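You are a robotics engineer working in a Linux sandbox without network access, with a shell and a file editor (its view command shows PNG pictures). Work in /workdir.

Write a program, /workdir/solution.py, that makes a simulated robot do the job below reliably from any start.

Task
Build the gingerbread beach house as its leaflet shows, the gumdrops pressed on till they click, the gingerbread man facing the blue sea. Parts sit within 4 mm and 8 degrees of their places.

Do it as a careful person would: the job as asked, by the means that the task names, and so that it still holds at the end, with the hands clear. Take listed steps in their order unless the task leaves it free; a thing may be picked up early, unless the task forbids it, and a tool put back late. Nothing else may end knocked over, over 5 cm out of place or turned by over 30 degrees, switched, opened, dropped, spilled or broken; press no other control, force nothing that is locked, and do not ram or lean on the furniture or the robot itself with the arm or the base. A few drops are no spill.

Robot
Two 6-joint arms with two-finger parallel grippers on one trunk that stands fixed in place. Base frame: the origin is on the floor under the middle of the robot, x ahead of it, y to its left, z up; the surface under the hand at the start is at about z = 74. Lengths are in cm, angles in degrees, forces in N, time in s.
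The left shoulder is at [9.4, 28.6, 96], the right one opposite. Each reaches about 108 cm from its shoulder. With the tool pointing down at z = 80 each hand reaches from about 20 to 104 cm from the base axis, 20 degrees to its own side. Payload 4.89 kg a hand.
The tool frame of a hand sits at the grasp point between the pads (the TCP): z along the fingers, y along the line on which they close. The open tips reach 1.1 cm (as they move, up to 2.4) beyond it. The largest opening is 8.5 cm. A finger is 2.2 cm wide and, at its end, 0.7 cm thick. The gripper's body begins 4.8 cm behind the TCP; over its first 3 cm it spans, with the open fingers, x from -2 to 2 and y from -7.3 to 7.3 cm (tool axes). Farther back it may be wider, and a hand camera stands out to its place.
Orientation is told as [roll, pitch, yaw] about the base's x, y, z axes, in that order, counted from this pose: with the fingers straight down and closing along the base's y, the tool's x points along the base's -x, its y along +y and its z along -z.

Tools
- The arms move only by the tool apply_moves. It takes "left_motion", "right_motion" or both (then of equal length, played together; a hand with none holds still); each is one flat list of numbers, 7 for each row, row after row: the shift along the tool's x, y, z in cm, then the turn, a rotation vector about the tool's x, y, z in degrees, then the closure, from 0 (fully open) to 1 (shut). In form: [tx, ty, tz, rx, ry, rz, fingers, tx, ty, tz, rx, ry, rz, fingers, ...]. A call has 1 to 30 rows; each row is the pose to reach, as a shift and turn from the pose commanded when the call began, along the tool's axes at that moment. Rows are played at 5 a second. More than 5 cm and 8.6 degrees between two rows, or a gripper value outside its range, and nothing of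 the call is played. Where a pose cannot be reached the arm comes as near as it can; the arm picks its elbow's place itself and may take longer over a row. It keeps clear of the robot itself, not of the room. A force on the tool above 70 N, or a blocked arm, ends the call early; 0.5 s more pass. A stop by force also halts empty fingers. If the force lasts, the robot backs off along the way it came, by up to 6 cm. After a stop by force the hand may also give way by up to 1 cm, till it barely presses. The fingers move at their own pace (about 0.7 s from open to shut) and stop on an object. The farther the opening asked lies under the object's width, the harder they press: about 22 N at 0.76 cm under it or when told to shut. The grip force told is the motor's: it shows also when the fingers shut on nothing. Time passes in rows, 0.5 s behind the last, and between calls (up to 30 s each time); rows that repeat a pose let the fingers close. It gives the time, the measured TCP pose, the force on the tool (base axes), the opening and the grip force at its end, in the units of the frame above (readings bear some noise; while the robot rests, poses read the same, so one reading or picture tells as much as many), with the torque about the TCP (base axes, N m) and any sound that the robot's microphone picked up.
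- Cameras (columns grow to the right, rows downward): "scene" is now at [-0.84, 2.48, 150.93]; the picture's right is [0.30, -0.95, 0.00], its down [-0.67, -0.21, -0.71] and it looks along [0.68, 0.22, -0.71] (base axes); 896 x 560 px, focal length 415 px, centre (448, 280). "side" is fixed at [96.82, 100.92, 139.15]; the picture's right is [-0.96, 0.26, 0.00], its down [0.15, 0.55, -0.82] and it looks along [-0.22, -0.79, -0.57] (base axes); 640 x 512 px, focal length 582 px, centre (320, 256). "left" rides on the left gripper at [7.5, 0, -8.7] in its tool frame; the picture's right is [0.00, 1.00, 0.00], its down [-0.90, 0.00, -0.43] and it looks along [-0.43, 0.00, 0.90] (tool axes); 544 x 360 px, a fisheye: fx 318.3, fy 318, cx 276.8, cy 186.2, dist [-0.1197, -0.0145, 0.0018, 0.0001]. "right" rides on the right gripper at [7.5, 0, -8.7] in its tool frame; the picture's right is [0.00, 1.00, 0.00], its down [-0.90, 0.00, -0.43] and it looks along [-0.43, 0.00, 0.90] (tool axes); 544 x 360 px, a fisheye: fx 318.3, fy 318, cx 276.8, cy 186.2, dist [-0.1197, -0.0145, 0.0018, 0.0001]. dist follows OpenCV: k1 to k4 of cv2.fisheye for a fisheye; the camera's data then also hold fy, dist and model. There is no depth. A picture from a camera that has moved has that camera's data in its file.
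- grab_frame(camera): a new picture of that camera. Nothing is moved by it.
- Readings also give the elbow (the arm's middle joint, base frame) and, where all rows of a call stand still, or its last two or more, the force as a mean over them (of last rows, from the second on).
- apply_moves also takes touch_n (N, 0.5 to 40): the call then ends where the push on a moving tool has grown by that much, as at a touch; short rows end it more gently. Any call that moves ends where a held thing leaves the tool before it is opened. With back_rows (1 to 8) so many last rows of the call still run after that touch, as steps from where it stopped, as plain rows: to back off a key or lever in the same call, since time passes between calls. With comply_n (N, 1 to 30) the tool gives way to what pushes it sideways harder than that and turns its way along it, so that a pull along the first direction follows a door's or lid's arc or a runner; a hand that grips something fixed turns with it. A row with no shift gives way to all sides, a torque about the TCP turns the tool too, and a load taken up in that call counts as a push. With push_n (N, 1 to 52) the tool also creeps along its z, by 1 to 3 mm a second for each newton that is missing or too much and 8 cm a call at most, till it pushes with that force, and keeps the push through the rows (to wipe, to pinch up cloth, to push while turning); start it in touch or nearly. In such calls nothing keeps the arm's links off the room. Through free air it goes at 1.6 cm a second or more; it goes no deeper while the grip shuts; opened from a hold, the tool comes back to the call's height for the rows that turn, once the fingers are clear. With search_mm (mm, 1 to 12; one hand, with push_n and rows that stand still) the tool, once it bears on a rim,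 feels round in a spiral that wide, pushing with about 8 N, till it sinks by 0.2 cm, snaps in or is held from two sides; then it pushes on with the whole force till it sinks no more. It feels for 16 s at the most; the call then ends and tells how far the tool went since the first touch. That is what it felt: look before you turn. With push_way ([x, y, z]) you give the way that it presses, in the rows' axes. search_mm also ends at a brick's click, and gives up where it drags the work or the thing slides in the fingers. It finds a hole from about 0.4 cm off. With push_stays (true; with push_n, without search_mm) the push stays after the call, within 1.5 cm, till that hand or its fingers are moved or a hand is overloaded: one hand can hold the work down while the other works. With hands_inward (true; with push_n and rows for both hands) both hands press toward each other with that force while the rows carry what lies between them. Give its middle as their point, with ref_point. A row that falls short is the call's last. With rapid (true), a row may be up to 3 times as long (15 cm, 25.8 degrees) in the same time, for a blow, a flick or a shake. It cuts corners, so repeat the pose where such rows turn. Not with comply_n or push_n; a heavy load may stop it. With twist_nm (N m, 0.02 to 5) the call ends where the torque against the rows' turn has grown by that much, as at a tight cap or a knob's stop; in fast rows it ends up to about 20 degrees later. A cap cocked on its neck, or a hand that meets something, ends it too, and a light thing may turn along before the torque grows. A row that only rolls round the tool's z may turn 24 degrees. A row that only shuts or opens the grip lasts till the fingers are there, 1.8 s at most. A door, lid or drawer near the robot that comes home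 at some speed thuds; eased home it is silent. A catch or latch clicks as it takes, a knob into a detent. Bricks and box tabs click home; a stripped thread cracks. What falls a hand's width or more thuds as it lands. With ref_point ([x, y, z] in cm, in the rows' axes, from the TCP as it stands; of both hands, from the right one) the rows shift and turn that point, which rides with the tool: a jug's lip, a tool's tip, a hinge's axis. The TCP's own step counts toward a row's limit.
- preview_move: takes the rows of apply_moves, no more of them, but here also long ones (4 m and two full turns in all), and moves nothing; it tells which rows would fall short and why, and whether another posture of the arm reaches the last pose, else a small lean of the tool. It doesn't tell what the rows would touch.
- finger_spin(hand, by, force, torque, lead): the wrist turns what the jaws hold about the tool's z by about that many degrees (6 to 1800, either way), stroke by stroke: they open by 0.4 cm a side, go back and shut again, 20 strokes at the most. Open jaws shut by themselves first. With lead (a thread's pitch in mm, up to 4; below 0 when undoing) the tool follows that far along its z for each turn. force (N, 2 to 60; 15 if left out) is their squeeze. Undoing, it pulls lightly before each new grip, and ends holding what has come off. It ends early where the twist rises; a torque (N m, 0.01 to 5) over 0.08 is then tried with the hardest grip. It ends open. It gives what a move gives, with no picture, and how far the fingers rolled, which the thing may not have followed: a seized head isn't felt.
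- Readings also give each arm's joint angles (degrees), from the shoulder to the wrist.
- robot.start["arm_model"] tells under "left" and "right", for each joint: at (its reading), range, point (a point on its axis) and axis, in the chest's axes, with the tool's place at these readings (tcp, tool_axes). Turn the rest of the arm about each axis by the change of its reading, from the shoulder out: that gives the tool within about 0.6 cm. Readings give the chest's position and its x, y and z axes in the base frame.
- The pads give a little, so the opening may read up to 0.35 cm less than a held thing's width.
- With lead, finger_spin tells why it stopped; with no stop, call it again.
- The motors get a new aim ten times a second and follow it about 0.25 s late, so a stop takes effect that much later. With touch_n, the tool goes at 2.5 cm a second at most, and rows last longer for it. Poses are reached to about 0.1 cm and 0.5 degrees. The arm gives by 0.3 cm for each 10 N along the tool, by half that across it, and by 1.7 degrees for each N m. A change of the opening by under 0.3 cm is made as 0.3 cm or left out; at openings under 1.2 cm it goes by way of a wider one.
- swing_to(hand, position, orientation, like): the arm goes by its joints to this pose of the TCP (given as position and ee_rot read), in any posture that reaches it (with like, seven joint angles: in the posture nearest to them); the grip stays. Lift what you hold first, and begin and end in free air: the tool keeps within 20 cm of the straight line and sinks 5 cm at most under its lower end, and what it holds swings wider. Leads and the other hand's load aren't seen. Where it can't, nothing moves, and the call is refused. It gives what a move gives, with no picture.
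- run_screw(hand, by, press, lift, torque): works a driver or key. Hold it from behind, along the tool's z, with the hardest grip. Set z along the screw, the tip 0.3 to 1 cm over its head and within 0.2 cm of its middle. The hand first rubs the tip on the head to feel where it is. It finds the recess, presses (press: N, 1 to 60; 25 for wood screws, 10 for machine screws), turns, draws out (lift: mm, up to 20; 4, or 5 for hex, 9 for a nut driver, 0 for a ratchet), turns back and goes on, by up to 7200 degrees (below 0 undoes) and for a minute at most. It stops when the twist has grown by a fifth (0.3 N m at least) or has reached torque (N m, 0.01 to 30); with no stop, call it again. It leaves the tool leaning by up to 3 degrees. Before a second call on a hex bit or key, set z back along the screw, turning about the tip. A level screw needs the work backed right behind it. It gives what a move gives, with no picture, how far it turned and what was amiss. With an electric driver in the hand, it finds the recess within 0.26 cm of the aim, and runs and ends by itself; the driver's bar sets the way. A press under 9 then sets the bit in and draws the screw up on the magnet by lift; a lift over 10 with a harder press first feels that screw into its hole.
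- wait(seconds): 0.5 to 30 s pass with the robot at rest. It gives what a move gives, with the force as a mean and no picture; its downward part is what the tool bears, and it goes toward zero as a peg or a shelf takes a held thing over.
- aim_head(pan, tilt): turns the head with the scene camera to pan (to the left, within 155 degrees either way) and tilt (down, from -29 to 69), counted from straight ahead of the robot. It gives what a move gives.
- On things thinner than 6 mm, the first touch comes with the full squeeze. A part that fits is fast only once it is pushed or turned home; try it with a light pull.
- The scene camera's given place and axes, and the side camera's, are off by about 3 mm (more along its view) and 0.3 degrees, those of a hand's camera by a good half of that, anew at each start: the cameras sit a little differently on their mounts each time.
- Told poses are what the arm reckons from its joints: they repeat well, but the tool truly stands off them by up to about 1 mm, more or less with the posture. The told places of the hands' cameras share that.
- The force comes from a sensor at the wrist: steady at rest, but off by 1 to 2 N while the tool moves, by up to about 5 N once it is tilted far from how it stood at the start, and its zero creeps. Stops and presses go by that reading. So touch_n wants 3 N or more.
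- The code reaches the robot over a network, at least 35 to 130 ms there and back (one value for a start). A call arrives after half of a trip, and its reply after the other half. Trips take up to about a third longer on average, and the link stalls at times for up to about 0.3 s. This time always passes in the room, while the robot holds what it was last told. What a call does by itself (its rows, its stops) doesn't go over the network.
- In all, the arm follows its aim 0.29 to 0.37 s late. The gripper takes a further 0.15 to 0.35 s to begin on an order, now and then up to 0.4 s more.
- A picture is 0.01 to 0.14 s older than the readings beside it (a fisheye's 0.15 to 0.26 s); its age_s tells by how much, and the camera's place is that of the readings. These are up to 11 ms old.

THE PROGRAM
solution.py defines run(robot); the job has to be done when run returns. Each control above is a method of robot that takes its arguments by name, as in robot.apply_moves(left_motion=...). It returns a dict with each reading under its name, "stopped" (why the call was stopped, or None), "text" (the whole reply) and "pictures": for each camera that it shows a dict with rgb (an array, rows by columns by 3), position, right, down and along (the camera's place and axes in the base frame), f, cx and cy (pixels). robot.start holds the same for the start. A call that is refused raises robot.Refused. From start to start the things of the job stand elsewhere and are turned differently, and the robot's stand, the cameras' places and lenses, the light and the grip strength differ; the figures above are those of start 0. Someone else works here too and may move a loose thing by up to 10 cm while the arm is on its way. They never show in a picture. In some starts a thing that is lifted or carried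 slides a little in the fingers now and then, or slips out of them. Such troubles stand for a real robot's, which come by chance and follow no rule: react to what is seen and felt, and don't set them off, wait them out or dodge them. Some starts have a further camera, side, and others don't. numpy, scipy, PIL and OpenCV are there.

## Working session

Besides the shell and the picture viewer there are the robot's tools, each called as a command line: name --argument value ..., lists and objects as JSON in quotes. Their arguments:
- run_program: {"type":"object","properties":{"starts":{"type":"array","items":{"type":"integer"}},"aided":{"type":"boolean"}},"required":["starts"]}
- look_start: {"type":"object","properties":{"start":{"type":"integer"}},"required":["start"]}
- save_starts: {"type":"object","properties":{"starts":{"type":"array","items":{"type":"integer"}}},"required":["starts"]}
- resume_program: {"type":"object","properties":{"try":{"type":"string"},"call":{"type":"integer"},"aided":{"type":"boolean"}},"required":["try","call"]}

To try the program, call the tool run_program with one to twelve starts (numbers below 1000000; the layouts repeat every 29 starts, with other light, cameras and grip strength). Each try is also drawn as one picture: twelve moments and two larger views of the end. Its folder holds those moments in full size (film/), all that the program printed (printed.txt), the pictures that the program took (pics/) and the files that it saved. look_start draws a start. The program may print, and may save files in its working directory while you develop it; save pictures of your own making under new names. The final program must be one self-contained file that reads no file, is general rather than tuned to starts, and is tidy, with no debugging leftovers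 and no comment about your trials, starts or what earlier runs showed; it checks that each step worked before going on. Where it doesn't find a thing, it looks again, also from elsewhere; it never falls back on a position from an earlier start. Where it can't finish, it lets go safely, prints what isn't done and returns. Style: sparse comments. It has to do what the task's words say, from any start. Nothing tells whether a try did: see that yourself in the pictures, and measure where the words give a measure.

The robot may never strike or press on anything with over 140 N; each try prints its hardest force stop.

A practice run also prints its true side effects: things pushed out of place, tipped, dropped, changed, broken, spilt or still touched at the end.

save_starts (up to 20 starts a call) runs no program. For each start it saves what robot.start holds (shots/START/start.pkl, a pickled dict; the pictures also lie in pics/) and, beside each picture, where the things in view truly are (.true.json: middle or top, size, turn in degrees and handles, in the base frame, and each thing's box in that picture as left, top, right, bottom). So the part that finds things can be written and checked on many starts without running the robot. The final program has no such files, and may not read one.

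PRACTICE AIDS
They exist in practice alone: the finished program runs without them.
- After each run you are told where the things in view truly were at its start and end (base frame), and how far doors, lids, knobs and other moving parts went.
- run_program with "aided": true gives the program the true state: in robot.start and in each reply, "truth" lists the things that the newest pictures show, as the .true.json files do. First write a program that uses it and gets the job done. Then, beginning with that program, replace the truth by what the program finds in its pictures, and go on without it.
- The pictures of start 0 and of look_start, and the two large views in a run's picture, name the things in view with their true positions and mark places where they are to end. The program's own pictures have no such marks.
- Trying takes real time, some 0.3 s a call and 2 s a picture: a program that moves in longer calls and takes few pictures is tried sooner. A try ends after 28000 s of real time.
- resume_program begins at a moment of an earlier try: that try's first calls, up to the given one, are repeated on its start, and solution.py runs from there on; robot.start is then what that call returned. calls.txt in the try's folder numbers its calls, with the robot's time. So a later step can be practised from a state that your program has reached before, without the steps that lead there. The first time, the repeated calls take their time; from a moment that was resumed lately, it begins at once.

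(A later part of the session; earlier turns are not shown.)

```bash
cd /workdir && ls && wc -l src/*.py exp/*.py && cat src/00_geom.py src/10_models.py
```

```text
build.py
c004.npy
common.py
exp
lib0.py
log.txt
pics
runs
shots
sol.py
solution.py
src
start0
v
   72 src/00_geom.py
  175 src/10_models.py
  128 src/20_motion.py
  281 src/30_vision.py
   79 src/40_plan.py
  211 src/50_task.py
    9 exp/a1.py
   44 exp/a2.py
   13 exp/a3.py
   21 exp/a4.py
   12 exp/a5.py
   36 exp/col.py
   23 exp/fake.py
   30 exp/log.py
   30 exp/off.py
    8 exp/run1.py
   22 exp/survey.py
   11 exp/t1.py
   30 exp/t2.py
   11 exp/t3.py
    9 exp/t4.py
 1255 total
"""Builds the gingerbread beach house with the left arm, guided by that hand's camera."""
import itertools

import cv2
import numpy as np
from scipy import ndimage
from scipy.spatial import cKDTree
from scipy.spatial.transform import Rotation

# ---------------------------------------------------------------- geometry (cm, degrees, 4x4 poses)

UP = np.array([0.0, 0.0, 1.0])
DOWNWARD = np.diag([-1.0, 1.0, -1.0, 1.0])


def frame(at=(0, 0, 0), yaw=0.0, pitch=0.0, roll=0.0):
    pose = np.eye(4)
    pose[:3, :3] = Rotation.from_euler("xyz", [roll, pitch, yaw], degrees=True).as_matrix()
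    pose[:3, 3] = at
    return pose


def twist(vector):
    """The pose of a shift (cm) followed by a rotation vector (radians)."""
    pose = np.eye(4)
    pose[:3, :3] = Rotation.from_rotvec(vector[3:6]).as_matrix()
    pose[:3, 3] = vector[:3]
    return pose


def inverse(pose):
    return np.linalg.inv(pose)


def apply(pose, points):
    return np.asarray(points) @ pose[:3, :3].T + pose[:3, 3]


def shifted(pose, by):
    pose = pose.copy()
    pose[:3, 3] += by
    return pose


def unit(vectors):
    return vectors / np.maximum(np.linalg.norm(vectors, axis=-1, keepdims=True), 1e-9)


def rotation_vector(pose):
    return Rotation.from_matrix(pose[:3, :3]).as_rotvec(degrees=True)


def difference(a, b):
    """Distance and angle between two poses."""
    step = inverse(a) @ b
    return np.linalg.norm(step[:3, 3]), np.linalg.norm(rotation_vector(step))


def heading(pose):
    return np.degrees(np.arctan2(pose[1, 0], pose[0, 0]))


def leaning(pose):
    """Angle between the pose's z axis and the vertical line."""
    return np.degrees(np.arccos(min(abs(pose[2, 2]), 1.0)))


def tool(at, yaw, tilt=0.0):
    """A tool pose whose fingers point down, leaning by tilt toward the direction yaw."""
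    return frame(at, yaw, -tilt) @ DOWNWARD


# ---------------------------------------------------------------- the kit


class Prism:
    """A solid between two rings of corners."""

    def __init__(self, first, second, colour):
        self.rings = np.array([first, second], float)
        self.colour = colour
        a, b = self.rings
        cap = unit(np.cross(a, np.roll(a, -1, 0)).sum(0))
        if cap @ (b - a).mean(0) < 0:
            self.rings, cap = self.rings[:, ::-1], -cap
        a, b = self.rings
        self.cap = cap
        self.sides = unit(np.cross(np.roll(a, -1, 0) - a, b - a))

    def contour(self, eye, spacing):
        """Points of the outline as seen from eye, with the edge's direction and its outward side."""
        a, b = self.rings
        sides, before = self.sides, np.roll(self.sides, 1, 0)
        front = ((eye - a) * sides).sum(1) > 0
        edges = [(a, b, sides + before, front != np.roll(front, 1))]
        for ring, cap in ((a, -self.cap), (b, self.cap)):
            edges.append((ring, np.roll(ring, -1, 0), sides + cap, front != ((eye - ring[0]) @ cap > 0)))
        start, end, out = (np.concatenate([edge[i][edge[3]] for edge in edges]) for i in range(3))
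        return along_edges(start, end, out, spacing)

    def surface(self, spacing):
        a, b = (along_outline(ring, self.rings[0], spacing) for ring in self.rings)
        levels = np.linspace(0, 1, int(np.linalg.norm(b[0] - a[0]) / spacing) + 2)
        points = [a + (b - a) * level for level in levels]
        across = unit(a[1] - a[0])
        axes = np.array([across, np.cross(self.cap, across)])
        for ring in self.rings:
            flat = (ring - ring.mean(0)) @ axes.T
            grid = itertools.product(*(np.arange(lo, hi, spacing) for lo, hi in zip(flat.min(0), flat.max(0))))
            inside = [p for p in grid if cv2.pointPolygonTest(flat.astype(np.float32), p, True) > 0.1]
            points.append(np.reshape(inside, (-1, 2)) @ axes + ring.mean(0))
        return np.concatenate(points)


class Opening:
    """The rim of a hole or slot in a level face, seen from above."""

    colour = "shade"

    def __init__(self, outline, height):
        self.ring = np.insert(outline, 2, height, 1)

    def contour(self, eye, spacing):
        ring = self.ring if unit(eye - self.ring[0])[2] > 0.3 else self.ring[:0]
        ahead = np.roll(ring, -1, 0)
        return along_edges(ring, ahead, np.cross(ahead - ring, UP), spacing)


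def along_edges(start, end, out, spacing):
    counts = np.ceil(np.linalg.norm(end - start, axis=1) / spacing).astype(int)
    edge = np.repeat(np.arange(len(counts)), counts)
    share = (np.arange(len(edge)) - (np.cumsum(counts) - counts)[edge] + 0.5) / counts[edge]
    return start[edge] + (end - start)[edge] * share[:, None], unit(end - start)[edge], out[edge]


def along_outline(ring, gauge, spacing):
    counts = np.ceil(np.linalg.norm(np.roll(gauge, -1, 0) - gauge, axis=1) / spacing).astype(int)
    return np.concatenate([np.linspace(p, q, n, endpoint=False) for p, q, n in zip(ring, np.roll(ring, -1, 0), counts)])


def circle(radius, at=(0, 0), corners=20):
    angles = np.linspace(0, 2 * np.pi, corners, endpoint=False)
    return np.c_[np.cos(angles), np.sin(angles)] * radius + at


def rectangle(length, width, at=(0, 0)):
    return np.array([[1, 1], [-1, 1], [-1, -1], [1, -1]]) * [length / 2, width / 2] + at


def upright(outline, bottom, top, colour, taper=1.0):
    return Prism(np.insert(outline, 2, bottom, 1), np.insert(outline * taper, 2, top, 1), colour)


def cookie(half, colour):
    """A flat cookie in the x-z plane, from the right half of its outline."""
    half = np.array(half, float)
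    outline = np.concatenate([half, (half[half[:, 0] > 0] * [-1, 1])[::-1]])
    return Prism(np.insert(outline, 1, -0.3, 1), np.insert(outline, 1, 0.3, 1), colour)


class Kind:
    """A sort of part: its solids, its symmetry about z (0: round) and how it is gripped.

    widths maps the gripping directions to the width there (None: any direction); the pads
    cover the heights band; squeeze is how far under the width the fingers are sent; stand
    is its origin's height over the mat in the kit; cuts are the heights it is known by.
    """

    def __init__(self, name, solids, symmetry, widths, band, squeeze, stand, cuts, openings=(), holder=None):
        self.name, self.solids, self.symmetry = name, solids, symmetry
        self.widths, self.band, self.squeeze = widths, band, squeeze
        self.stand, self.cuts = stand, cuts
        self.holder = holder and upright(rectangle(*holder), -stand, 1.15 - stand, "white").surface(0.4)
        self.openings = list(openings)
        self.shapes = solids + self.openings
        self.cloud = np.concatenate([solid.surface(0.4) for solid in solids])


def leaves():
    blade = np.array([[0.8, 0.3], [0.8, -0.3], [2.0, -0.8], [3.3, 0.0], [2.0, 0.8]])
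    return [upright(blade @ frame(yaw=60 * i)[:2, :2].T, 0, 0.45, "green") for i in range(6)]


def gumdrop(colour):
    solids = [upright(circle(0.9), 0, 0.9, colour, 0.95), upright(circle(0.855), 0.9, 1.7, colour, 0.68)]
    return Kind(colour + " gumdrop", solids, 0, {None: 1.75}, (0.25, 1.1), 0.4, 0.0, (0.5,))


CORNERS = [(-5.7, 4.5), (-5.7, -4.5), (5.7, 4.5), (5.7, -4.5)]
FLAT = {0: 0.6, 180: 0.6}
STILT = Kind("stilt", [upright(circle(0.7), 0, 4.5, "candy"), upright(circle(0.275), 4.5, 6.0, "white")],
             0, {None: 1.4}, (2.3, 4.5), 0.7, 0.0, (3.2, 4.2), holder=(2.0, 2.0))
DECK = Kind("deck", [upright(rectangle(14, 11.6), 0, 0.7, "brown"), upright(rectangle(2.8, 1.4), 0.7, 2.2, "dark")],
            2, {0: 1.4, 180: 1.4, 90: 2.8, 270: 2.8}, (0.9, 2.2), 0.8, 0.0, (0.5, 1.5),
            [Opening(circle(0.35, at, 12), 0.7) for at in CORNERS]
            + [Opening(rectangle(3.3, 0.68, (0, y)), 0.7) for y in (-2.8, 2.8)])
RED_DROP, GREEN_DROP = gumdrop("red"), gumdrop("green")
GABLE = Kind("gable", [cookie([(1.5, -0.9), (1.6, -0.6), (1.6, 0), (4.6, 0), (4.6, 2.4), (5.1, 4.6), (5.8, 5.3),
                               (5.45, 5.7), (5.05, 5.06), (3.5, 6.15), (3.5, 2.5), (2.85, 2.5), (2.85, 6.0),
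                               (2.65, 6.75), (0, 8.6)], "brown")],
             2, FLAT, (5.8, 8.2), 0.45, 1.1, (0.9, 1.9, 3.4, 5.4, 6.9), holder=(7.0, 2.0))
WALL = Kind("wall", [cookie([(2.35, 0), (2.45, 0.5), (2.45, 2.5), (3.15, 2.5), (3.15, 0.5), (3.25, 0), (4.2, 0),
                             (4.2, 5.5)], "brown")],
            2, FLAT, (3.4, 5.5), 0.45, 0.0, (3.0, 4.0, 5.0), holder=(4.2, 2.0))
ROOF = Kind("roof", [upright(rectangle(8.8, 5.9), 0, 0.5, "iced"), upright(circle(0.8), 0.5, 1.9, "yellow")],
            2, {None: 1.6}, (0.7, 1.9), 0.6, 0.0, (0.45, 1.3))
RIDGE = Kind("ridge", [Prism(np.insert(circle(0.45), 0, -4.4, 1), np.insert(circle(0.45), 0, 4.4, 1), "mint")],
             2, {0: 0.9, 180: 0.9}, (-0.25, 0.45), 0.5, 1.3, (0.0,), holder=(7.0, 1.8))
TRUNK = Kind("palm trunk", [upright(circle(0.6), 0, 12.5, "bark"), upright(circle(0.275), 12.5, 13.4, "white")],
             0, {None: 1.2}, (8.8, 12.5), 0.6, 0.0, (3.0, 5.0, 8.0, 9.0, 11.0), holder=(1.9, 1.9))
PALM = Kind("palm top", leaves() + [upright(circle(0.87), 0, 1.5, "dark")], 6, {None: 1.7}, (0.65, 1.5), 0.42,
            0.0, (0.4, 1.3), [Opening(circle(0.35, corners=12), 1.5)])
MAN = Kind("gingerbread man", [cookie([(0.8, -0.9), (0.9, 0), (1.55, 0), (1.5, 0.5), (0.9, 2.3), (1.0, 2.7), (1.9, 2.65),
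                                       (2.2, 3.0), (2.0, 3.55), (0.65, 3.95), (0.95, 4.4), (0.95, 4.95), (0.55, 5.45),
                                       (0, 5.6)], "brown")],
           1, FLAT, (3.2, 5.4), 0.45, 1.1, (0.9, 1.9, 3.2, 4.7), holder=(3.6, 1.9))
SURFBOARD = Kind("surfboard", [cookie([(0.65, 0), (0.85, 1.35), (1.15, 2.85), (1.3, 3.85), (1.2, 4.85), (0.95, 5.85),
                                       (0.5, 6.85), (0, 7.5)], "blue")],
                 2, FLAT, (4.6, 7.0), 0.45, 0.0, (2.0, 3.0, 4.0, 5.0), holder=(3.4, 1.9))

# The board's frame: under the middle of the house, on the sand; the sea lies toward -y.
PALM_HOLE, MAN_SLOT, SURF_SLOT = (12.6, 2.6), (13.4, -4.4), (9.6, -6.8)
FLOOR, APEX, PITCH = 3.7, 12.3, 35.0


def roof_place(side):
    return frame((0, 0, APEX), 90 * side) @ frame(roll=PITCH) @ frame((0, -3.2, 0))


# The leaflet's steps: the part, its place on the board, and how deep it slides in.
STEPS = (
    [(STILT, frame((*at, -1.5)), 1.5) for at in CORNERS]
    + [(DECK, frame((0, 0, FLOOR - 0.7)), 1.5)]
    + [(RED_DROP if at[1] < 0 else GREEN_DROP, frame((*at, FLOOR)), 0.8) for at in CORNERS]
    + [(GABLE, frame((0, y, FLOOR)), 0.9) for y in (2.8, -2.8)]
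    + [(WALL, frame((x, 0, FLOOR), 90), 6.6) for x in (-3.2, 3.2)]
    + [(ROOF, roof_place(side), 0.8) for side in (-1, 1)]
    + [(RIDGE, frame((0, 0, APEX + 0.45), 90), 0.5)]
    + [(TRUNK, frame((*PALM_HOLE, -1.5)), 1.5), (PALM, frame((*PALM_HOLE, 11.0), 30), 0.9)]
    + [(MAN, frame((*MAN_SLOT, 0)), 0.9), (SURFBOARD, frame((*SURF_SLOT, -1.5)), 1.5)]
)
BOARD = Kind("board", [upright(rectangle(24.8, 14.2, (3.6, 0.9)), -1.6, 0, "sand"),
                       upright(rectangle(23.6, 2.0, (3.6, -7.4)), -1.6, 0, "blue")], 1, {}, None, 0, 1.6, (0.0,),
             [Opening(circle(0.74, at), 0) for at in CORNERS] + [Opening(circle(0.64, PALM_HOLE), 0)]
             + [Opening(rectangle(1.9, 0.68, MAN_SLOT), 0), Opening(rectangle(1.7, 0.68, SURF_SLOT), 0)])
```

```bash
cd /workdir && cat src/20_motion.py src/40_plan.py
```

```text
# ---------------------------------------------------------------- arm and gripper

SHOULDER = np.array([6.0, 42.0, 96.0])
REACH = 81.2
FULL_OPENING = 8.5


def posture(pose):
    """The left arm's stretch from shoulder to wrist, its swivel and its last joint's angle."""
    x, z = pose[:3, 0], pose[:3, 2]
    wrist = pose[:3, 3] - 24.21 * z - SHOULDER
    swivel = np.arctan2(wrist[1], wrist[0]) + np.arcsin(13.39 / max(np.hypot(*wrist[:2]), 14.0))
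    c, s = np.cos(swivel), np.sin(swivel)
    link = unit(np.array([-z[2] * c, -z[2] * s, z[0] * c + z[1] * s]))
    rest = wrist - 9.97 * link
    roll = np.arctan2(link @ pose[:3, 1], -link @ x)
    return np.hypot(rest[0] * c + rest[1] * s, rest[2]), np.degrees(swivel), -np.degrees(roll)


def reachable(pose, margin=0.0):
    stretch, _, roll = posture(pose)
    return 30 < stretch < REACH - margin and abs(roll) < 168


def within_reach(pose):
    inward = unit((SHOULDER - pose[:3, 3]) * [1, 1, 0])
    while posture(pose)[0] > REACH:
        pose = shifted(pose, 0.25 * inward)
    return pose


def tool_angles(pose):
    """Yaw, pitch and roll, with the yaw unwound the way the last joint has to go."""
    roll, pitch, yaw = Rotation.from_matrix((pose @ DOWNWARD)[:3, :3]).as_euler("xyz", degrees=True)
    _, swivel, joint = posture(pose)
    return np.array([yaw + 360 * round((swivel + joint - yaw) / 360), pitch, roll])


def between(a, b, step):
    start, end = tool_angles(a), tool_angles(b)
    way = b[:3, 3] - a[:3, 3]
    count = int(max(np.linalg.norm(way) / step, np.linalg.norm(end - start) / 7.0)) + 1
    return [frame(a[:3, 3] + way * t, *(start + (end - start) * t)) @ DOWNWARD for t in np.arange(1, count + 1) / count]


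def tip_depth(opening):
    """How far the fingertips stand beyond the TCP."""
    return np.sqrt(5.75 ** 2 - (opening / 2 - 0.57) ** 2) - 3.3


def gripper_boxes(opening):
    """Boxes round the hand as (x, |y|, z) bounds in the tool frame; the first two are the fingers."""
    tip, gap = tip_depth(opening), opening / 2
    return np.array([
        [(-1.1, gap, tip - 0.6), (1.1, gap + 0.7, tip)],
        [(-1.1, gap, tip - 3.75), (1.1, gap + 1.25, tip - 0.6)],
        [(-1.45, gap, tip - 4.8), (1.45, gap + 2.4, tip - 3.75)],
        [(-1.45, gap, tip - 6.0), (1.45, gap + 3.5, tip - 4.8)],
        [(-1.95, -1, tip - 7.4), (1.95, min(gap + 5.0, 7.7), tip - 6.0)],
        [(-1.95, -1, -10.4), (1.95, min(6.5 + gap / 2, 7.7), tip - 7.4)],
        [(-5.8, -1, -15.0), (3.9, 4.0, -8.2)],
        [(3.9, -1, -12.5), (10.2, 3.0, -7.8)],
        [(-6.5, -1, -31.0), (6.5, 6.5, -15.0)],
    ])


def clearances(pose, opening, cloud):
    """For each of the hand's boxes, its distance from the points; negative where they reach into it."""
    local = (cloud - pose[:3, 3]).astype(np.float32) @ pose[:3, :3].astype(np.float32)
    x, y, z = local[:, 0], abs(local[:, 1]), local[:, 2]
    near = (y < 9.5) & (x > -8.5) & (x < 12) & (z < 4.5)
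    x, y, z = x[near], y[near], z[near]
    rooms = []
    for low, high in gripper_boxes(opening).astype(np.float32):
        slab = (z > low[2] - 2) & (z < high[2] + 2) & (y < high[1] + 2)
        out = np.array([np.maximum(a - v[slab], v[slab] - b) for a, b, v in zip(low, high, (x, y, z))])
        rooms.append((np.linalg.norm(np.maximum(out, 0), axis=0) + np.minimum(out.max(0), 0)).min(initial=2.0))
    return np.array(rooms)


def height_over(pose, opening, level):
    """How far the fingertips, and the rest of the hand, stay over a level."""
    boxes = gripper_boxes(opening)
    boxes[:, 0, 1] = -boxes[:, 1, 1]
    lowest = np.minimum(boxes[:, 0] * pose[2, :3], boxes[:, 1] * pose[2, :3]).sum(1) + pose[2, 3] - level
    return lowest[:2].min(), lowest[2:].min()


class Hand:
    """Moves one tool through absolute poses and keeps its newest readings."""

    def __init__(self, robot, side):
        self.robot, self.side = robot, side
        self.opening = robot.start[side + "_grip_width"]
        self.read(robot.start)

    def read(self, reply):
        side = self.side
        roll, pitch, yaw = reply[side + "_ee_rot"]
        self.reply = reply
        self.pose = frame(reply[side + "_position"], yaw, pitch, roll) @ DOWNWARD
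        self.force = np.array(reply.get(side + "_mean force", reply[side + "_force"]))
        self.width = reply[side + "_grip_width"]
        self.stopped = reply["stopped"]

    def play(self, poses, **options):
        closure = float(np.clip(1 - self.opening / FULL_OPENING, 0, 1))
        rows = []
        for pose in poses:
            step = inverse(self.pose) @ pose
            rows += [*map(float, step[:3, 3]), *map(float, rotation_vector(step)), closure]
        self.read(self.robot.apply_moves(**{self.side + "_motion": rows}, **options))

    def follow(self, poses, **options):
        for first in range(0, len(poses), 30):
            self.play(poses[first:first + 30], **options)
            if self.stopped:
                return False
        return True

    def move(self, goal, step=4.5, rest=0, **options):
        return self.follow(between(self.pose, goal, step) + [goal] * rest, **options)

    def grip(self, opening, rows=3):
        self.opening = opening
        self.play([self.pose] * rows)


# ---------------------------------------------------------------- choosing grasps

TILTS = (0, 8, -8, 14, -14, 20, -20, 26, -26, 32, -32, 38, -38, 44, -44, 50, -50, 56, -56)
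SPARE, BACK = 1.2, 3.5
COMFORT = np.array([0.2, 0.7, 0.9, 0.9, 1.2, 1.2, 1.5, 1.5, 1.8])
PAD = np.array(list(itertools.product(np.linspace(-1.1, 1.1, 12), np.linspace(0, 3.7, 38))))


def backed(pose, by):
    return shifted(pose, -by * pose[:3, 2])


def grasp_pose(band, width, yaw, tilt, centre=(0, 0)):
    """The tool pose, over a part's origin, whose pads cover the band of heights evenly."""
    sin, cos = np.sin(np.radians(tilt)), np.cos(np.radians(tilt))
    tip = band[0] + 1.1 * abs(sin)
    ahead, heights = PAD[:, 0] * cos - PAD[:, 1] * sin, tip + PAD[:, 0] * sin + PAD[:, 1] * cos
    tips = frame((*centre, 0), yaw) @ tool((-ahead[heights < band[1]].mean(), 0, tip), 0, tilt)
    return tips @ frame((0, 0, -tip_depth(width)))


def grasps(kind):
    """All grasps of a standing part, as (tool pose in its frame, width)."""
    widths = {yaw: kind.widths[None] for yaw in range(0, 360, 15)} if None in kind.widths else kind.widths
    return [(grasp_pose(kind.band, width, yaw, tilt), width) for yaw, width in widths.items() for tilt in TILTS]


def turns(kind):
    count = kind.symmetry or 24
    return [frame(yaw=360 * i / count) for i in range(count)]


class Site:
    """Rates tool poses at one spot: reach, lean, and room on the way down."""

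    def __init__(self, cloud, spot, ground, rise):
        self.cloud = cloud[np.linalg.norm(cloud - spot, axis=1) < 24]
        self.ground, self.rise, self.costs = ground, rise, {}

    def cost(self, pose, opening):
        key = (np.round(pose, 2) + 0.0).tobytes()
        if key not in self.costs:
            self.costs[key] = self.rate(pose, opening)
        return self.costs[key]

    def rate(self, pose, opening):
        top = shifted(pose, self.rise * UP)
        if not (reachable(pose) and reachable(top)) or pose[2, 2] > -0.5:
            return np.inf
        rooms = np.full(len(COMFORT), 2.0)
        rooms[-1] = height_over(pose, opening, self.ground)[1] - 0.5
        hover = backed(top, BACK)
        for passed in (pose, backed(pose, 2.5), backed(pose, 5), top, backed(top, BACK / 2), hover, shifted(hover, 3 * UP)):
            rooms = np.minimum(rooms, clearances(passed, opening, self.cloud))
            if rooms.min() <= 0.1:
                return np.inf
        stretch, _, roll = posture(top)
        tightness = (np.maximum(1 - rooms / COMFORT, 0) ** 2).max()
        low_camera = max(-pose[2, 0] - 0.45, 0)
        return (leaning(pose) / 30) ** 2 + 4 * low_camera + 8 * tightness + max(stretch - 78, 0) / 3 + abs(roll) / 200


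def best_grasp(options, own, pose, places, here, there):
    """The cheapest (cost, grasp, width, place) that works both where the part is and where it goes."""
    rated = []
    for grasp, width in options:
        if clearances(grasp, width + SPARE, own).min() > 0.08:
            rated.append((here.cost(pose @ grasp, width + SPARE), grasp, width))
    best = (np.inf, None, None, None)
    for cost, grasp, width in sorted(rated, key=lambda entry: entry[0]):
        if cost >= best[0]:
            break
        for place in places:
            total = cost + there.cost(place @ grasp, width + SPARE)
            if total < best[0]:
                best = (total, grasp, width, place)
    return best
```

```bash
cd /workdir && cat src/30_vision.py
```

```text
# ---------------------------------------------------------------- pictures

SAND = np.array([224.0, 194.0, 124.0])


def ramp(value, low, high):
    return np.clip((value - low) / (high - low), 0, 1)


def likeness(rgb, colour):
    """How much (0 to 1) white-balanced pixels look like one of the kit's colours."""
    logs = np.log(rgb + 4)
    warm, yellow = logs[..., 0] - logs[..., 1], logs[..., 1] - logs[..., 2]
    dim = np.log(SAND[0]) - logs.max(-1)
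    red = lambda: ramp(warm - yellow / 2, 0.25, 0.5)
    brown = lambda: ramp(warm, 0.22, 0.32) * ramp(yellow, 0.33, 0.5) * (1 - red())
    white = lambda: ramp(yellow, 0.29, 0.2) * ramp(abs(warm), 0.22, 0.12) * ramp(dim, 1.2, 0.9)
    green = lambda: ramp(warm, -0.4, -0.6) * ramp(yellow, 0.25, 0.4)
    classes = {
        "red": red, "brown": brown, "white": white, "green": green,
        "blue": lambda: ramp(warm, -0.15, -0.35) * ramp(yellow, 0.22, 0.1),
        "yellow": lambda: ramp(yellow - 2 * warm, 0.35, 0.6) * ramp(warm, -0.05, 0.08) * ramp(yellow, 0.65, 0.85),
        "mat": lambda: ramp(warm, -0.08, -0.18) * ramp(yellow, 0.15, 0.25) * (1 - green()),
        "sand": lambda: ramp(abs(warm - 0.14), 0.13, 0.07) * ramp(abs(yellow - 0.42), 0.22, 0.14) * ramp(dim, 0.8, 0.5),
        "dark": lambda: ramp(warm, 0.0, 0.12) * ramp(yellow - dim / 4, 0.3, 0.15) * ramp(dim, 0.35, 0.6) * (1 - red()),
        "shade": lambda: ramp(dim, 0.0, 1.6),
        "candy": lambda: ramp(warm, -0.18, -0.08) * ramp(yellow - np.maximum(warm, 0) / 4, 0.29, 0.2) * ramp(dim, 1.6, 1.3),
        "mint": lambda: np.maximum(green(), ramp(dim, 0.45, 0.3) * ramp(warm, 0.1, 0.04) * ramp(yellow, -0.05, 0.03)),
        "iced": lambda: np.maximum(brown(), ramp(warm, -0.1, 0.0) * ramp(yellow - 1.4 * warm, 0.2, 0.12) * (1 - red())),
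        "bark": lambda: ramp(warm, 0.14, 0.22) * ramp(yellow, 0.36, 0.48) * (1 - red()),
    }
    return classes[colour]().astype(np.float32)


class View:
    """A picture with its camera; usable marks the pixels that show the room."""

    def __init__(self, shot, balance=1.0):
        self.shot = shot
        self.rgb = (shot["rgb"] * balance).astype(np.float32)
        self.told = frame(shot["position"])
        self.told[:3, :3] = Rotation.from_matrix(np.c_[shot["right"], shot["down"], shot["along"]]).as_matrix()
        self.pose = self.told
        rows, columns = np.indices(self.rgb.shape[:2])
        self.usable = np.ones(rows.shape, np.uint8)
        if "dist" in shot:
            self.usable[np.hypot(columns - shot["cx"], rows - shot["cy"]) > 0.87 * shot["f"]] = 0
        self.maps = {}

    @property
    def eye(self):
        return self.pose[:3, 3]

    def project(self, points):
        shot = self.shot
        local = (points - self.eye) @ self.pose[:3, :3]
        radius = np.maximum(np.hypot(local[..., 0], local[..., 1]), 1e-9)
        angle = np.minimum(np.arctan2(radius, local[..., 2]), 1.4)
        if "dist" in shot:
            reach = angle * np.polyval([*shot["dist"][::-1], 1.0], angle ** 2)
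        else:
            reach = np.tan(angle)
        focal = [shot["f"], shot.get("fy", shot["f"])]
        return (local[..., :2] * (reach / radius)[..., None] * focal + [shot["cx"], shot["cy"]]).astype(np.float32)

    def map(self, colour):
        if colour not in self.maps:
            self.maps[colour] = likeness(self.rgb, colour)
        return self.maps[colour]

    def hide(self, points):
        """Marks what lies behind a convex body as unusable."""
        hull = cv2.convexHull(np.round(self.project(points)).astype(np.int32))
        cv2.fillConvexPoly(self.usable, hull, 0)
        cv2.polylines(self.usable, [hull], True, 0, 5)

    def hide_fingers(self, pose, opening):
        for low, high in gripper_boxes(opening)[:5]:
            corners = np.array(list(itertools.product(*(np.linspace(a, b, 3) for a, b in zip(low, high)))))
            corners[:, 1] = np.maximum(corners[:, 1], 0)
            for side in (1, -1):
                self.hide(apply(pose, corners * [1, side, 1]))


def pick(image, pixels):
    """Samples an image at an array of pixel places; zero outside."""
    pixels = pixels if pixels.ndim == 3 else pixels[:, None]
    return cv2.remap(image, pixels[..., 0], pixels[..., 1], cv2.INTER_LINEAR)


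def edge_offsets(view, shapes, pose, reach):
    """Finds the shapes' outlines within reach (cm) of where they should be.

    Gives the outline points, their outward directions across the line of sight, how far out
    the edge was found, and that figure's weight (zero where no edge was found).
    """
    eye = apply(inverse(pose), view.eye)
    pixel = np.linalg.norm(eye) / view.shot["f"]
    gap = 4
    count = int(reach / pixel * 2) + gap + 2
    steps = np.arange(-count, count + 1) * pixel / 2
    found = []
    for shape in shapes:
        points, along, out = shape.contour(eye, max(0.18, 2.5 * pixel))
        across = unit(np.cross(along, points - eye))
        across *= np.sign((across * out).sum(1))[:, None]
        points, along, across = apply(pose, points), along @ pose[:3, :3].T, across @ pose[:3, :3].T
        if not len(points):
            continue
        lines = points[:, None] + across[:, None] * steps[:, None]
        pixels = [view.project(lines + side * 0.8 * pixel * along[:, None]) for side in (0, -1, 1)]
        rgb = sum(pick(view.rgb, p) for p in pixels) / 3
        usable = ndimage.minimum_filter1d(pick(view.usable, pixels[0]), 2 * gap + 1, axis=1)
        change = np.linalg.norm(ndimage.gaussian_filter1d(rgb, 1.5, axis=1, order=1), axis=2)
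        inside = ndimage.uniform_filter1d(likeness(rgb, shape.colour), 3, axis=1)
        drop = np.maximum(np.roll(inside, gap, 1) - np.roll(inside, -gap, 1), 0) * usable
        peak = (change >= np.roll(change, 1, 1)) & (change >= np.roll(change, -1, 1)) & (abs(steps) <= reach)
        score = peak * drop * np.minimum(change / 4, 1) * np.exp(-(steps / reach) ** 2)
        best, row = np.clip(score.argmax(1), 1, len(steps) - 2), np.arange(len(points))
        left, top, right = (change[row, best + i] for i in (-1, 0, 1))
        offset = steps[best] + pixel / 4 * (left - right) / np.minimum(left - 2 * top + right, -1e-6)
        weight = ramp(drop[row, best] * np.minimum(top / 4, 1), 0.12, 0.5) * (score[row, best] > 0)
        seen = usable[:, count] > 0
        found.append((points[seen], across[seen], offset[seen], (weight / (0.7 * pixel))[seen]))
    if not found:
        return np.zeros((0, 3)), np.zeros((0, 3)), np.zeros(0), np.zeros(0)
    return tuple(np.concatenate(column) for column in zip(*found))


def motion_rows(points, across, about):
    """How the offsets change with a twist in the axes of the pose about."""
    local, across = apply(inverse(about), points), across @ about[:3, :3]
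    return np.c_[across, np.cross(local, across)]


def robust_solve(rows, offsets, weights, spread, sofar, tolerance):
    """Least squares that sets outliers aside; sofar + the answer stays within about spread."""
    step = np.zeros(len(spread))
    for widen in (4, 2, 1, 1, 1):
        trust = weights / (1 + ((offsets - rows @ step) / (tolerance * widen)) ** 2)
        system = np.r_[rows * trust[:, None], np.diag(1 / spread)]
        step = np.linalg.lstsq(system, np.r_[offsets * trust, -sofar / spread], rcond=None)[0]
    return step


def freedom(shift, turn):
    return np.r_[np.broadcast_to(shift, 3), np.radians(np.broadcast_to(turn, 3))] + 1e-6


def refine(shapes, pose, views, spread, reach=0.8, axes=None):
    """Fits a pose to the outlines in the views; gives it and the share of the outline found.

    spread tells how far it may go along and about the axes (those of the base if not given).
    """
    axes = frame(pose[:3, 3]) if axes is None else axes
    total = np.zeros(7)
    for near in (reach, reach, reach / 2, reach / 2, 0.25, 0.16, 0.16):
        near = max(near, 0.16)
        found = [edge_offsets(view, shapes, pose, near) for view in views]
        points, across, offsets, weights = (np.concatenate(column) for column in zip(*found))
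        rows = np.c_[motion_rows(points, across, axes), np.ones(len(points))]
        # The seventh unknown is how much fatter than its model the thing looks.
        step = robust_solve(rows, offsets, weights / 3, np.r_[spread, 0.02], np.r_[total[:6], 0], near / 3)
        pose = axes @ twist(step) @ inverse(axes) @ pose
        total += step
    agree = (weights > 0) & (abs(offsets - rows @ step) < 0.09)
    return pose, agree.sum() / max(len(agree), 12)


def calibrate(board, views):
    """Fits the board's pose and the camera's true seat on the hand to the board's holes."""
    fix, total = np.eye(4), np.zeros(12)
    spread = np.r_[freedom(3, (0.15, 0.15, 10)), freedom(0.25, 0.25)]
    for near in (0.7, 0.7, 0.4, 0.25, 0.16, 0.16):
        found = []
        for view in views:
            view.pose = view.told @ fix
            points, across, offsets, weights = edge_offsets(view, BOARD.openings, board, near)
            rows = np.c_[motion_rows(points, across, board), -motion_rows(points, across, view.pose)]
            found.append((np.c_[rows, np.ones(len(rows))], offsets, weights))
        rows, offsets, weights = (np.concatenate(column) for column in zip(*found))
        step = robust_solve(rows, offsets, weights / 3, np.r_[spread, 0.05], np.r_[total, 0], near / 2)
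        board, fix = board @ twist(step[:6]), fix @ twist(step[6:12])
        total += step[:12]
    for view in views:
        view.pose = view.told @ fix
    return board, fix, np.mean((weights > 0) & (abs(offsets - rows @ step) < 0.09))


class Slices:
    """Level cuts through the room round a place: how much of each colour the views agree on."""

    def __init__(self, views, centre, length, width, cell=0.25):
        self.views, self.centre, self.cell = views, centre, cell
        x, y = np.meshgrid(np.arange(-length / 2, length / 2, cell), np.arange(-width / 2, width / 2, cell))
        self.points = apply(centre, np.dstack([x, y, np.zeros_like(x)]))
        self.free = np.ones(x.shape, np.uint8)
        self.cuts = {}

    def cut(self, colour, height):
        key = colour, round(height, 1)
        if key not in self.cuts:
            points = self.points * [1, 1, 0] + key[1] * UP
            total, weights = np.zeros((2, *self.free.shape), np.float32)
            for view in self.views:
                pixels = view.project(points)
                weight = pick(view.usable, pixels) * (30 / np.linalg.norm(points - view.eye, axis=2)) ** 4
                total += weight * pick(view.map(colour), pixels)
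                weights += weight
            self.cuts[key] = total / (weights + 0.02 * weights.max() + 1e-9)
        return self.cuts[key]

    def exclude(self, points, margin=0.6):
        corner = apply(inverse(self.centre), self.points[0, 0])
        cells = np.round((apply(inverse(self.centre), points) - corner)[:, :2] / self.cell).astype(np.int32)
        hull = cv2.convexHull(cells)
        cv2.fillConvexPoly(self.free, hull, 0)
        cv2.polylines(self.free, [hull], True, 0, int(2 * margin / self.cell) + 1)

    def stencils(self, kind, rest, heights):
        """For each cut and colour: where the part at rest should show, and a rim where it should not."""
        half = int((np.linalg.norm(apply(rest, kind.cloud)[:, :2], axis=1).max() + 1.5) / self.cell)
        clouds = [(solid.colour, apply(rest, solid.surface(0.6 * self.cell))) for solid in kind.solids]
        for height in heights:
            masks = {}
            for colour, cloud in clouds:
                cells = np.round(cloud[abs(cloud[:, 2] - height) < 0.15, :2] / self.cell).astype(int) + half
                if len(cells):
                    masks.setdefault(colour, np.zeros((2 * half + 1,) * 2, bool))[cells[:, 1], cells[:, 0]] = True
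            for colour, mask in masks.items():
                mask = ndimage.binary_fill_holes(mask)
                distance = ndimage.distance_transform_edt(~mask) * self.cell
                rim = (distance > 0.2) & (distance < 1.0)
                yield colour, height, (mask / mask.sum() - rim / rim.sum()).astype(np.float32)

    def find(self, kind, rest, heights, period, count=1):
        """The best matches (score, pose) of a part that rests so, tried at all turns within period."""
        stencils = list(self.stencils(kind, rest, heights))
        half = len(stencils[0][2]) // 2
        yaws = np.arange(0, period, 5.0) if period else [0.0]
        best, turns = np.zeros((2, *self.free.shape))
        for yaw in yaws:
            turn = cv2.getRotationMatrix2D((half, half), -yaw, 1)
            score = self.free * np.mean([
                cv2.filter2D(self.cut(colour, height) ** 2, -1, cv2.warpAffine(stencil, turn, stencil.shape),
                             borderType=cv2.BORDER_CONSTANT) for colour, height, stencil in stencils], axis=0)
            turns[score > best] = yaw
            best = np.maximum(best, score)
        peaks = np.argwhere((best == ndimage.maximum_filter(best, int(3 / self.cell))) & (best > 0.08))
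        peaks = sorted(map(tuple, peaks), key=lambda cell: -best[cell])[:count]
        return [(best[cell], frame(self.points[cell] * [1, 1, 0], heading(self.centre) + turns[cell]) @ rest)
                for cell in peaks]

    def find_standing(self, kind, ground, count=1):
        level = ground + kind.stand
        period = 360 / kind.symmetry if kind.symmetry else 0
        return self.find(kind, frame((0, 0, level)), [level + cut for cut in kind.cuts], period, count)

    def mat(self, ground):
        """The corners of the green mat."""
        labels, count = ndimage.label(ndimage.binary_opening(self.cut("mat", ground) > 0.5, iterations=2))
        sizes = np.bincount(labels.ravel())[1:]
        largest = sizes.argmax() + 1
        close = ndimage.distance_transform_edt(labels != largest) * self.cell < 6
        kept = [label for label in np.unique(labels[close]) if label and sizes[label - 1] * self.cell ** 2 > 10]
        return cv2.boxPoints(cv2.minAreaRect(self.points[np.isin(labels, kept), :2].astype(np.float32)))


def nearest_views(views, point, count):
    seeing = [view for view in views if pick(view.usable, view.project(point[None])).all()]
    return sorted(seeing, key=lambda view: np.linalg.norm(view.eye - point))[:count]


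def outside_by(polygon, points):
    """How far points lie outside a convex polygon."""
    along = unit(np.roll(polygon, -1, 0) - polygon)
    normals = along[:, ::-1] * [1, -1]
    normals *= np.sign((normals * (polygon - polygon.mean(0))).sum(1))[:, None]
    return (points[..., :2] @ normals.T - (normals * polygon).sum(1)).max(-1)
```

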